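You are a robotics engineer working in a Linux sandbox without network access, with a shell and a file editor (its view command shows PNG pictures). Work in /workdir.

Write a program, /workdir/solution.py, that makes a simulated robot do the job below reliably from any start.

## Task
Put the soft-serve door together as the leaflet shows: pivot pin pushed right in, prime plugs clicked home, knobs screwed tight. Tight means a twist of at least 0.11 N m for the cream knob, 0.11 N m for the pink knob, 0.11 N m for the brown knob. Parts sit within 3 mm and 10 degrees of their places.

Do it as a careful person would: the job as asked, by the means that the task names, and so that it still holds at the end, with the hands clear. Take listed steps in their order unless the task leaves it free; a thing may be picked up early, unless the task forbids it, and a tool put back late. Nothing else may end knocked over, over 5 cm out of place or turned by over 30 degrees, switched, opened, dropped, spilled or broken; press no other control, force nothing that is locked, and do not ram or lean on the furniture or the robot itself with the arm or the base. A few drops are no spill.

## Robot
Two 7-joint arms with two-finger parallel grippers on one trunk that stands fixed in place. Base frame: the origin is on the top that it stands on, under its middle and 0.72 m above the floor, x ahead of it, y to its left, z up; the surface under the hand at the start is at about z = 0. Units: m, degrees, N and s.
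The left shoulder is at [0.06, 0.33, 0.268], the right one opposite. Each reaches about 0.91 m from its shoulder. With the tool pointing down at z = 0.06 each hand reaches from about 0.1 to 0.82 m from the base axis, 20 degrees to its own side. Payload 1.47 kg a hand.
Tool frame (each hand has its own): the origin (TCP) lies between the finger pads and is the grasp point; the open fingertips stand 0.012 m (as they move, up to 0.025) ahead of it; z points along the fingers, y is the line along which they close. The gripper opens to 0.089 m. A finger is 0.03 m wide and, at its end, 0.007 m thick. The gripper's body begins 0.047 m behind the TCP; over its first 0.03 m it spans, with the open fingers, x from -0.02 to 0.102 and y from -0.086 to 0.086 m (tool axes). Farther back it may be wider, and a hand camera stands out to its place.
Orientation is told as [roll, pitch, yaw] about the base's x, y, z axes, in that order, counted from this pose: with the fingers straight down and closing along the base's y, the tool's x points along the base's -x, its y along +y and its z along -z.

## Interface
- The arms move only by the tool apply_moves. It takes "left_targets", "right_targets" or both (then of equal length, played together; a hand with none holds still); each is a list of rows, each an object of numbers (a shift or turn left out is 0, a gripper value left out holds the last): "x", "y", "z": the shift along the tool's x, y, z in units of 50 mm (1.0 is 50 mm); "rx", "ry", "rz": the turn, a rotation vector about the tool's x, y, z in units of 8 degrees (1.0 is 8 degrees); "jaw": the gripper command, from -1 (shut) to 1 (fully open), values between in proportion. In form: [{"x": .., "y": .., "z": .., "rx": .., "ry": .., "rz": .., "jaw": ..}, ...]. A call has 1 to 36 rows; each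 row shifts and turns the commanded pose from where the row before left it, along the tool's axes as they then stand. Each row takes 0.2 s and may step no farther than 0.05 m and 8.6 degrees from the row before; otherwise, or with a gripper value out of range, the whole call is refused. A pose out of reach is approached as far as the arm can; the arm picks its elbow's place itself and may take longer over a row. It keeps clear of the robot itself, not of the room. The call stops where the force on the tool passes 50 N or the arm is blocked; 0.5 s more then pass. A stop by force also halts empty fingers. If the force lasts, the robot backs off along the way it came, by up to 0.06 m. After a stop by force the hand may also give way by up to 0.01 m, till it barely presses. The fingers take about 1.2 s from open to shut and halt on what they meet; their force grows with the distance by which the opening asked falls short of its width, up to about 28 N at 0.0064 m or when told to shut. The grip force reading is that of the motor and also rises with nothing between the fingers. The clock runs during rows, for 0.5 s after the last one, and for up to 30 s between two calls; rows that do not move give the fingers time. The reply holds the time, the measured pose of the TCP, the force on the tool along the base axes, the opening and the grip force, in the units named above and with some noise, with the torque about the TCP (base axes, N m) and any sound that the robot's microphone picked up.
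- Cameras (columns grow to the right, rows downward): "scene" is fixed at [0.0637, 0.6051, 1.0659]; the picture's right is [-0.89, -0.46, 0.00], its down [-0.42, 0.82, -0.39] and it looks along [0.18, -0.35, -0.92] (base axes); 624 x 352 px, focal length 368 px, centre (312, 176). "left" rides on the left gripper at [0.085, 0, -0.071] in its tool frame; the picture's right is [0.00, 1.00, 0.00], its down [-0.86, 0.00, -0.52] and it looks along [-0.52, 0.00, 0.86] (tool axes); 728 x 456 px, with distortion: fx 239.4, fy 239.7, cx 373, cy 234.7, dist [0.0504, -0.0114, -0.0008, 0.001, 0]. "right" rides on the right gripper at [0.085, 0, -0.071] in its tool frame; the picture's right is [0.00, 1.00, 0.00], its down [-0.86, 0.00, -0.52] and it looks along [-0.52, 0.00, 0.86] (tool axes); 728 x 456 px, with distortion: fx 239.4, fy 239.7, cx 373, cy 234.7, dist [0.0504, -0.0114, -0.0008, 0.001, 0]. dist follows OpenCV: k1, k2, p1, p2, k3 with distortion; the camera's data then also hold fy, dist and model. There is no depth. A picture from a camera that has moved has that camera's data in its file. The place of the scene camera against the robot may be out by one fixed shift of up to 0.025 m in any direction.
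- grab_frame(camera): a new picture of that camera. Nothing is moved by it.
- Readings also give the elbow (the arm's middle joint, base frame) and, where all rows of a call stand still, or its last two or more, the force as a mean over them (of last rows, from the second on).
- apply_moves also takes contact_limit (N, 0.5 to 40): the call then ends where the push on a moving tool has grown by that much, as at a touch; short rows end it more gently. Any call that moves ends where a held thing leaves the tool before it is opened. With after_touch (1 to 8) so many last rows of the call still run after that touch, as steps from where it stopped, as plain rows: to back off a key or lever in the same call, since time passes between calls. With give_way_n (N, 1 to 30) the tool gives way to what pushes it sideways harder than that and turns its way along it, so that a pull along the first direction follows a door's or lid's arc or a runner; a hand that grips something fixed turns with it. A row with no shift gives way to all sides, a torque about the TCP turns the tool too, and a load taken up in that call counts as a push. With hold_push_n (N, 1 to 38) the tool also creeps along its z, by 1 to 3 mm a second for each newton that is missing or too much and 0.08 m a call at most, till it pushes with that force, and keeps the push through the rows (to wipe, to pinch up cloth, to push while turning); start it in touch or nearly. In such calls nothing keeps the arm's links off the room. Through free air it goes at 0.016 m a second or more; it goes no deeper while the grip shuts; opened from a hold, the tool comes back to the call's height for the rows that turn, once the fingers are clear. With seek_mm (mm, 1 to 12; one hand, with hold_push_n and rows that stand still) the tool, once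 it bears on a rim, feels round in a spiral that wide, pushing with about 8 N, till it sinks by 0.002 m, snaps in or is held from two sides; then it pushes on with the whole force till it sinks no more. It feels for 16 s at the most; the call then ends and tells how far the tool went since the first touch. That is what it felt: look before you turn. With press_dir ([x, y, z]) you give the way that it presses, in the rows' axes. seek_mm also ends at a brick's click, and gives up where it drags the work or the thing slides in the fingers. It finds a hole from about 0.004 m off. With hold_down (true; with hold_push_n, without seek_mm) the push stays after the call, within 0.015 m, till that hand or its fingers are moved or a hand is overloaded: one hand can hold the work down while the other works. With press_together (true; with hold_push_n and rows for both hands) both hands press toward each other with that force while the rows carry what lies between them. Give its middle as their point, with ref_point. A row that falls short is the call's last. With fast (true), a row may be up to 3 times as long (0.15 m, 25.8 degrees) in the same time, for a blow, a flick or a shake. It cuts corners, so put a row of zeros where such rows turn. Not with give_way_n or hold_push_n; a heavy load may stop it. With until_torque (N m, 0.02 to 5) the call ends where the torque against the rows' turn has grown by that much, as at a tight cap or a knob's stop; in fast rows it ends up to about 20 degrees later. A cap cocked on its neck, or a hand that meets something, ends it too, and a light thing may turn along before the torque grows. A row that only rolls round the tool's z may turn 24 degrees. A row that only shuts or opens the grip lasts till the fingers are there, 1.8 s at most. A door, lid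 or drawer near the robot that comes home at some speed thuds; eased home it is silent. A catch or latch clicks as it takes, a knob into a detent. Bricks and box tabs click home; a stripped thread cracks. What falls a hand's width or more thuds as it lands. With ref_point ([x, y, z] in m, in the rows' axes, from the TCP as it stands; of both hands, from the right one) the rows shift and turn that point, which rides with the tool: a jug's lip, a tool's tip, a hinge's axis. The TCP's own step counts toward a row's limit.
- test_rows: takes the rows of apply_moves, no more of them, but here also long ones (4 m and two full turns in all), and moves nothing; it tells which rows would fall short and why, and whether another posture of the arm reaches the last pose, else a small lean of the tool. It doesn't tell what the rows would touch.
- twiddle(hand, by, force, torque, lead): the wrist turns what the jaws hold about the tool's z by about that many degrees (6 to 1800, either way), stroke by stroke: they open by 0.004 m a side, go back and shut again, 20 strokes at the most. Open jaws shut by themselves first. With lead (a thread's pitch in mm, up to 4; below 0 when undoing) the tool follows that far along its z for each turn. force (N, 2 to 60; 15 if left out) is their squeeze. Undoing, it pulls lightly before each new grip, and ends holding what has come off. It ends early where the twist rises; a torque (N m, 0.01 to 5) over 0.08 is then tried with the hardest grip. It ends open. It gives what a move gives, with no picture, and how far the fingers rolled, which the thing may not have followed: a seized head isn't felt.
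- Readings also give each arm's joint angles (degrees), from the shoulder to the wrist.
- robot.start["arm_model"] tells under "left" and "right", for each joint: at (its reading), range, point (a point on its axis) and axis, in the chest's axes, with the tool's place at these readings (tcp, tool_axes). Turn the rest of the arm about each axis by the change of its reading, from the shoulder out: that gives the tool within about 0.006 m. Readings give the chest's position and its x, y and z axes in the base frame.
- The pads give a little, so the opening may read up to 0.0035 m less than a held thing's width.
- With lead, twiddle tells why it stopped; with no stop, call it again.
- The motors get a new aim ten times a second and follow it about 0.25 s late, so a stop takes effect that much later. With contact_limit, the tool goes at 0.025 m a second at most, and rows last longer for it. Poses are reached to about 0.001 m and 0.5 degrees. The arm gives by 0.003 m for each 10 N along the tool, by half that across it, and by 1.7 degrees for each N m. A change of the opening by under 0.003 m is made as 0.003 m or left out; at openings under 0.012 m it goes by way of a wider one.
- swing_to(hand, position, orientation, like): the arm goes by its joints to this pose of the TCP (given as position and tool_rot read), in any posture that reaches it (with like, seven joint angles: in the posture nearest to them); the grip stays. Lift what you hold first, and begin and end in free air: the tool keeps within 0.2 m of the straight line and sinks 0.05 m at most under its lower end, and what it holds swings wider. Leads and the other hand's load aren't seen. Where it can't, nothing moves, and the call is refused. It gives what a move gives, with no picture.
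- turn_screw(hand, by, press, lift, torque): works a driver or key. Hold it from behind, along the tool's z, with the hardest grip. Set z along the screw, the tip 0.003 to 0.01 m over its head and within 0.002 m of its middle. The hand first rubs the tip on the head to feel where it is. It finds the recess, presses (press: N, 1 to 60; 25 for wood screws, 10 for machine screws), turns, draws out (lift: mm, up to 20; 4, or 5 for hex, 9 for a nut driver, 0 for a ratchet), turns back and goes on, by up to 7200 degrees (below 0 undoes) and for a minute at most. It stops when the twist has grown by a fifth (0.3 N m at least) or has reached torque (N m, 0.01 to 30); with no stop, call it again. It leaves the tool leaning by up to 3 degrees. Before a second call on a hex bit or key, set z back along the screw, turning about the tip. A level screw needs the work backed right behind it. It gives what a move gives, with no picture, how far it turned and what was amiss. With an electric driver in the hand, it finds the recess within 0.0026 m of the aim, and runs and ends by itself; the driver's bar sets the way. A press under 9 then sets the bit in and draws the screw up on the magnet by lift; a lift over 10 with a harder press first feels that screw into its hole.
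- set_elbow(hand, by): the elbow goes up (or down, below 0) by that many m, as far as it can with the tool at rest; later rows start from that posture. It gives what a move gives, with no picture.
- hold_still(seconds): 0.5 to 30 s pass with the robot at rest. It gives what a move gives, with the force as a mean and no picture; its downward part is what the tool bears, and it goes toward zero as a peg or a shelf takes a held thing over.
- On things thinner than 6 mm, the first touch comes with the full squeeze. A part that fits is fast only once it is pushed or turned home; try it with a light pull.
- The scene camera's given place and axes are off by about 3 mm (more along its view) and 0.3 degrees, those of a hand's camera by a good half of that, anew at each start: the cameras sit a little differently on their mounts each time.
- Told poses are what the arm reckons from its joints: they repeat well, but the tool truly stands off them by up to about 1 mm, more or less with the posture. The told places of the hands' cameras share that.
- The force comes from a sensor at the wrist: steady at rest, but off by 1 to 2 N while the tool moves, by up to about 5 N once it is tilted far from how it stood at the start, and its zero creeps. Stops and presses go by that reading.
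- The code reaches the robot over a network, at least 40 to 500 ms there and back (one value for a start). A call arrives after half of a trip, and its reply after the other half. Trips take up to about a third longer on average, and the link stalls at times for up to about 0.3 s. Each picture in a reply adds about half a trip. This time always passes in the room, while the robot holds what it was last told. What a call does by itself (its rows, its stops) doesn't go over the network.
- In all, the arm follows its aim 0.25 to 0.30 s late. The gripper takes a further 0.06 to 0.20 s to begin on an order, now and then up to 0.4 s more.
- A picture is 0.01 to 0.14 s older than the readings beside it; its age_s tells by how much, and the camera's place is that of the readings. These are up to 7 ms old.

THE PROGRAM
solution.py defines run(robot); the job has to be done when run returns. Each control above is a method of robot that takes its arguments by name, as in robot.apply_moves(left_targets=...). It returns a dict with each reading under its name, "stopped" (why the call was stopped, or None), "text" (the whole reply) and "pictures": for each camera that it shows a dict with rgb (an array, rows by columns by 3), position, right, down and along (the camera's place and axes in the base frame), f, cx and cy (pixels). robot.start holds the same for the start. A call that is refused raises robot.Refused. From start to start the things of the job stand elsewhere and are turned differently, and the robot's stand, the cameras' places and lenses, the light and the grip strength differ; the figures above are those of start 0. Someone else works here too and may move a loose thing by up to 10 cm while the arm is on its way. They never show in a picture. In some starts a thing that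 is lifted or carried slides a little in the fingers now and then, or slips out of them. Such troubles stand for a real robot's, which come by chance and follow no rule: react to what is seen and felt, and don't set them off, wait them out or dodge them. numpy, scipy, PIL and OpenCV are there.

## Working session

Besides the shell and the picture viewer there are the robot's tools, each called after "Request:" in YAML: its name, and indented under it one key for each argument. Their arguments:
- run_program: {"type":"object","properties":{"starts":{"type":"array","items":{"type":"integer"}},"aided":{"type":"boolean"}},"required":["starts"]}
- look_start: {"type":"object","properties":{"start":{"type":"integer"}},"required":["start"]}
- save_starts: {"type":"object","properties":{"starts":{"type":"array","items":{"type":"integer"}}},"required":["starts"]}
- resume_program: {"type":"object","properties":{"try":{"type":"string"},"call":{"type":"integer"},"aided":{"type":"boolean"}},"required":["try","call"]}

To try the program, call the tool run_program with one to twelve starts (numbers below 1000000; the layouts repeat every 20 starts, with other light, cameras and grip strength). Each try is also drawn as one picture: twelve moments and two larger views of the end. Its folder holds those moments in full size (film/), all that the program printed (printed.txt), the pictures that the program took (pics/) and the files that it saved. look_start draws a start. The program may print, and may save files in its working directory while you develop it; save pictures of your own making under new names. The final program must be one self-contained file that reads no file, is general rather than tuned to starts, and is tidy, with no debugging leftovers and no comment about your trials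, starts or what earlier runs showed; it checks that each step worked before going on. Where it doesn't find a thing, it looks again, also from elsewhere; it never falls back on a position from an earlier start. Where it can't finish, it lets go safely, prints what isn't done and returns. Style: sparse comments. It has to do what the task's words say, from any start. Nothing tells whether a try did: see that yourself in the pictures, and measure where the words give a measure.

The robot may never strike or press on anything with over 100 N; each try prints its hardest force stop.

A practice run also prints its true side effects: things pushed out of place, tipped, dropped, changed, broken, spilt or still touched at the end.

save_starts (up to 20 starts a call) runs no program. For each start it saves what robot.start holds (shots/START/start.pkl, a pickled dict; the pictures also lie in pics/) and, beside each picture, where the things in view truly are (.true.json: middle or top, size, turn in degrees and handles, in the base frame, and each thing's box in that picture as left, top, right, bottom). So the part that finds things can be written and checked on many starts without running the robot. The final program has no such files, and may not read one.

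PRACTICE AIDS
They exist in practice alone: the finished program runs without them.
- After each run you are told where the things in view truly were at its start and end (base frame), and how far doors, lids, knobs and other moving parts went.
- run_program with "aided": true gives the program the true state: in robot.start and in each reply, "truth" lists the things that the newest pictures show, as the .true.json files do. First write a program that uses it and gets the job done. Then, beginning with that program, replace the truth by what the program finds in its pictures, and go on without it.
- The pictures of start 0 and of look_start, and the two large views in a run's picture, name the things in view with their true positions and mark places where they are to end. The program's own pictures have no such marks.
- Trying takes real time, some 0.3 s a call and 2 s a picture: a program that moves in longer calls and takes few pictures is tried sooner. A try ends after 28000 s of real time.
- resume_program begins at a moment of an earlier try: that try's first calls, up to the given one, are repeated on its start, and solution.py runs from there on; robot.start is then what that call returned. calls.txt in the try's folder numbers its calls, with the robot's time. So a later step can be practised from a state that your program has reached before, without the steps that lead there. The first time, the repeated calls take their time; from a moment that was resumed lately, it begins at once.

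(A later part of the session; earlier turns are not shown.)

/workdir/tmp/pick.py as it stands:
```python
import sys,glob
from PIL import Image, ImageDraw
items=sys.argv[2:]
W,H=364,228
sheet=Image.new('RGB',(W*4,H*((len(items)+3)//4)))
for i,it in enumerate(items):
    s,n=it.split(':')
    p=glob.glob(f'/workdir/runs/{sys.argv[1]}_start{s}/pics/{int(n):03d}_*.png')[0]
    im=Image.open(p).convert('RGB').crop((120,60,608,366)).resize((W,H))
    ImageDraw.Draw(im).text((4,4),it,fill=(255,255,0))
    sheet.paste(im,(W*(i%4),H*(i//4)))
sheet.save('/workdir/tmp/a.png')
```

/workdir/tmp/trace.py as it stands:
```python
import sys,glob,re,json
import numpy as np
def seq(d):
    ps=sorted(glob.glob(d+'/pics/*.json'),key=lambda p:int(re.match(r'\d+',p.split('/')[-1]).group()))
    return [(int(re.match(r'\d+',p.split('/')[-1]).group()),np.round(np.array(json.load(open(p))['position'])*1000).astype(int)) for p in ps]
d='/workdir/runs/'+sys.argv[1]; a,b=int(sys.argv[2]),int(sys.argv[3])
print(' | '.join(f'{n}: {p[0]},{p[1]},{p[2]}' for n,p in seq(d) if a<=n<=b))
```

View /workdir/tmp/a.png

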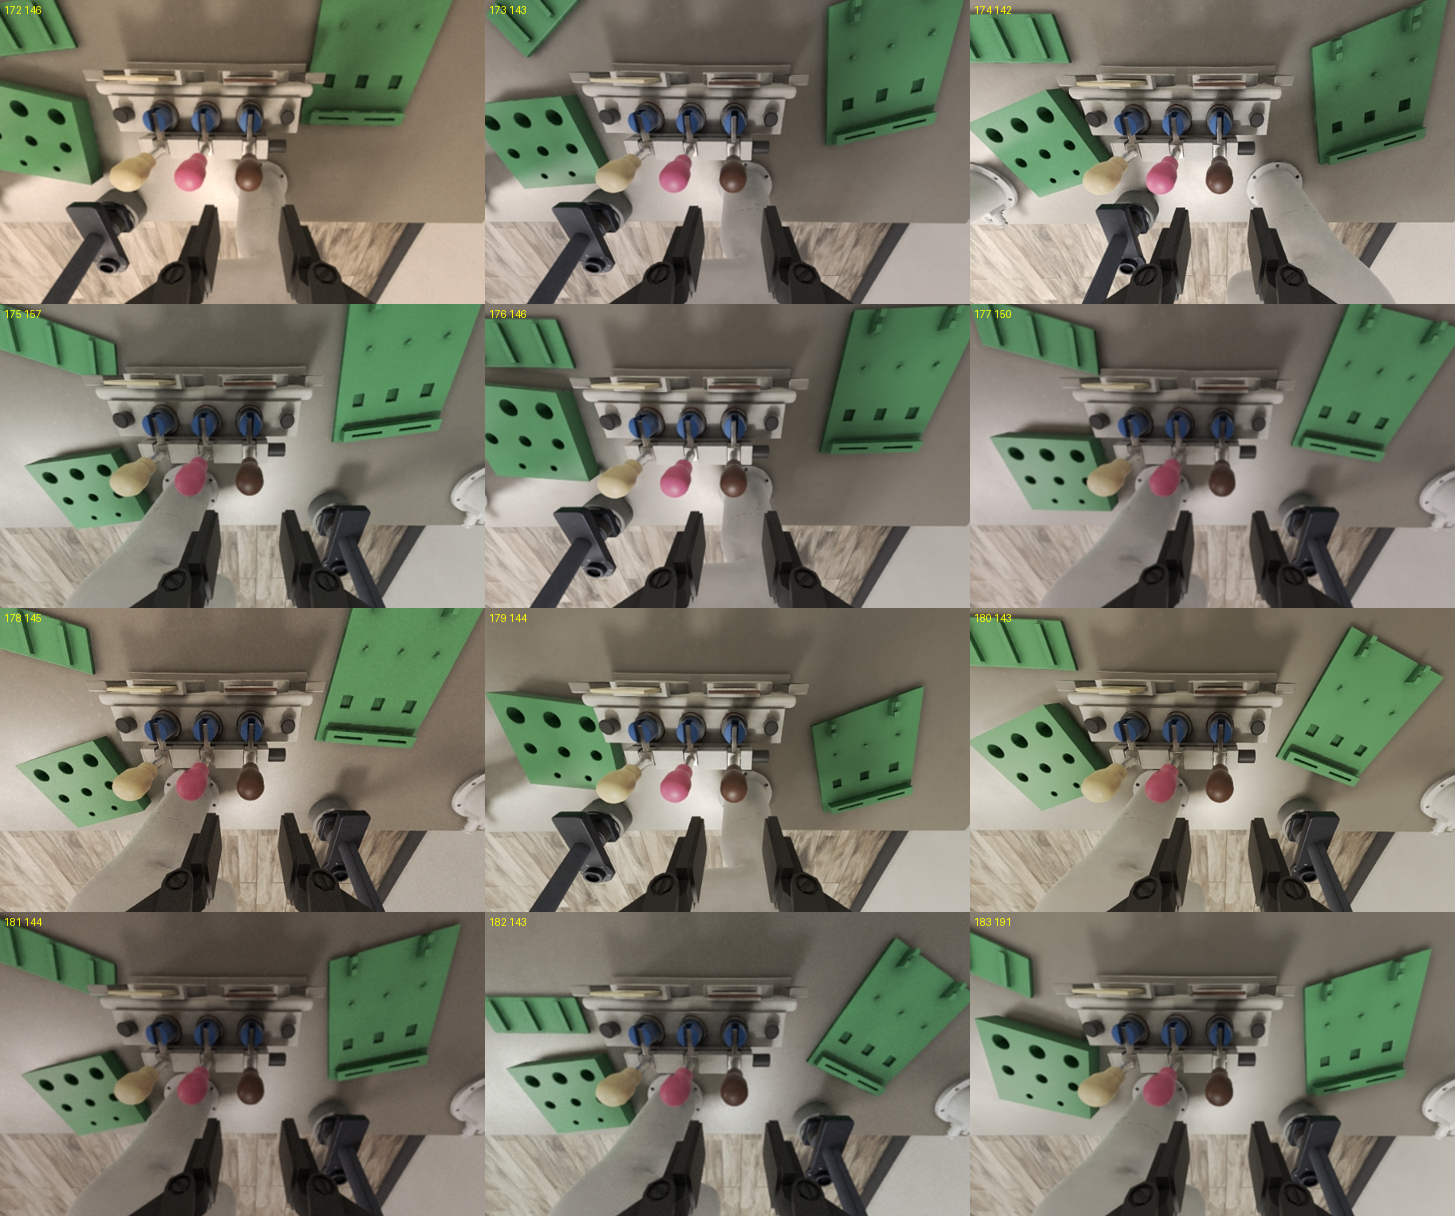

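```bash
cd /workdir && for a in "175 440 560" "177 118 160" "177 418 470" "183 362 620" "172 372 418" "176 338 380"; do set -- $a; echo "# $1"; python3 tmp/trace.py 062_start$1 $2 $3; done
```

```text
# 175
444: 386,-139,216 | 448: 386,-140,141 | 458: 395,-50,400 | 463: 332,-113,202 | 468: 429,-104,202 | 473: 454,-10,202 | 489: 416,-152,387 | 491: 386,-152,167 | 492: 386,-152,167 | 494: 386,-152,128 | 501: 394,-52,400 | 506: 332,-114,202 | 511: 429,-105,202 | 516: 454,-10,202 | 522: 386,-140,215 | 527: 386,-140,141 | 535: 233,-28,400 | 537: 204,-28,271 | 539: 203,-28,231 | 554: 287,150,293 | 560: 209,-182,216
# 177
122: 405,430,216 | 127: 406,430,135 | 131: 478,480,400 | 137: 406,431,216 | 141: 406,430,134 | 150: 351,195,400 | 152: 321,196,275 | 155: 321,196,235
# 177
420: 294,-119,215 | 425: 295,-119,153 | 433: 319,196,400 | 435: 289,195,330 | 437: 289,195,290 | 446: 318,194,401 | 448: 288,195,330 | 450: 288,195,290 | 457: 289,196,352 | 460: 288,306,352 | 464: 288,250,353 | 467: 288,196,353
# 183
366: 249,-50,215 | 370: 248,-50,154 | 378: 319,250,400 | 380: 288,249,330 | 394: 529,605,285 | 399: 522,702,205 | 404: 428,729,205 | 407: 366,-72,400 | 412: 96,-120,212 | 417: 188,-155,211 | 422: 251,-80,212 | 425: 345,-50,431 | 427: 455,-201,431 | 430: 535,-50,431 | 432: 535,139,431 | 434: 345,140,431 | 437: 346,360,431 | 439: 534,360,430 | 441: 534,551,431 | 443: 615,670,431 | 445: 456,699,430 | 447: 346,550,430 | 452: 210,161,326 | 457: 297,206,325 | 462: 285,302,325 | 467: 211,164,324 | 473: 296,210,323 | 478: 283,306,323 | 483: 613,597,308 | 488: 615,695,307 | 493: 525,732,307 | 499: 303,466,179 | 504: 285,561,179 | 509: 188,577,178 | 514: 303,467,178 | 520: 285,563,178 | 525: 189,578,178 | 530: 528,602,291 | 535: 522,699,211 | 540: 428,726,212 | 556: 274,-36,401 | 558: 244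,-36,199 | 559: 244,-36,199 | 562: 244,-37,160 | 570: 366,-72,400 | 574: 97,-117,212 | 580: 188,-151,212 | 585: 251,-76,212 | 591: 248,-46,216 | 595: 248,-47,154 | 603: 318,250,402 | 605: 288,250,332 | 607: 288,250,293 | 615: 287,249,353
# 172
375: 353,-497,215 | 379: 353,-496,153 | 389: 319,-249,400 | 391: 288,-250,330 | 394: 289,-249,290 | 403: 318,-247,398 | 405: 288,-247,328 | 407: 288,-247,288 | 415: 288,-249,354
# 176
341: 306,-511,215 | 345: 306,-512,152 | 354: 318,-193,401 | 356: 288,-193,331 | 358: 288,-193,291 | 367: 318,-194,400 | 369: 288,-194,330 | 371: 288,-194,290 | 377: 288,-194,354
```

```bash
cd /workdir && python3 tmp/pick.py 062 183:380 183:394 183:404 183:499 183:540 183:558 175:448 175:458 175:468 175:494 177:127 177:131
```

```text
(no output)
```

View /workdir/tmp/a.png

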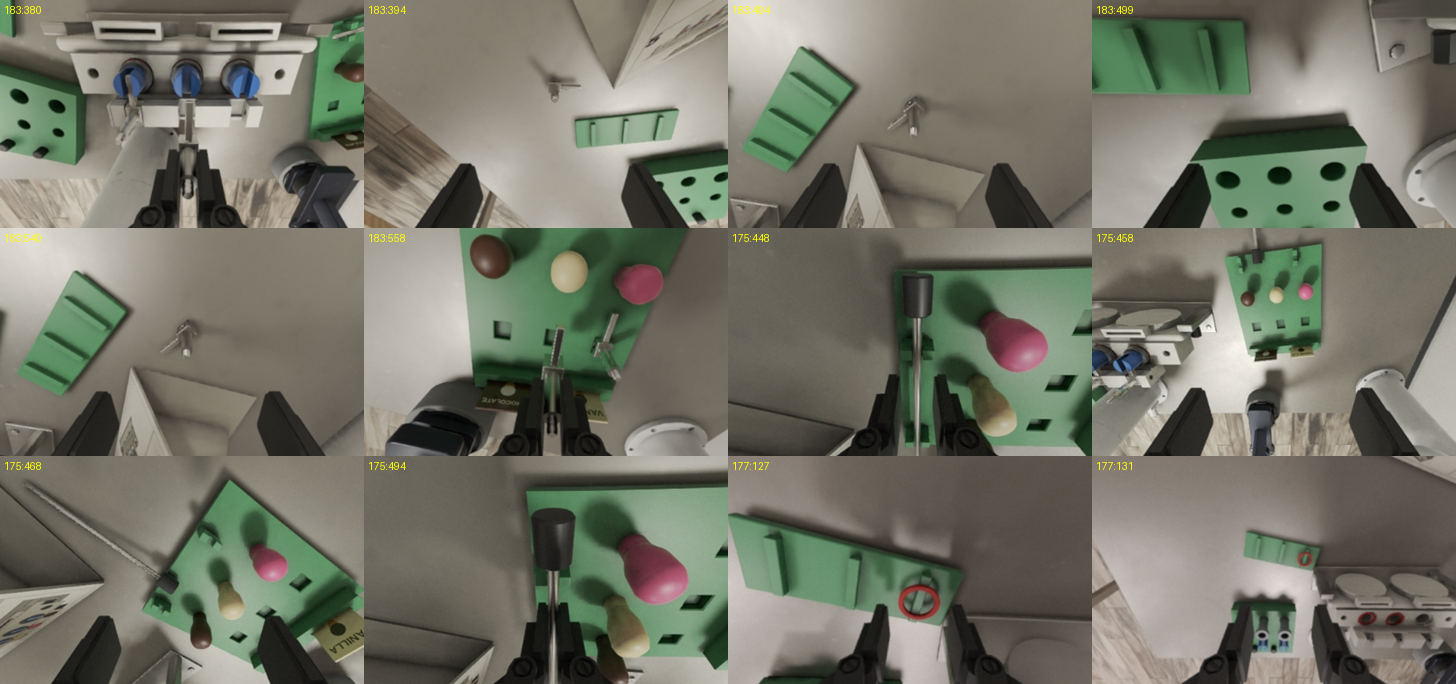

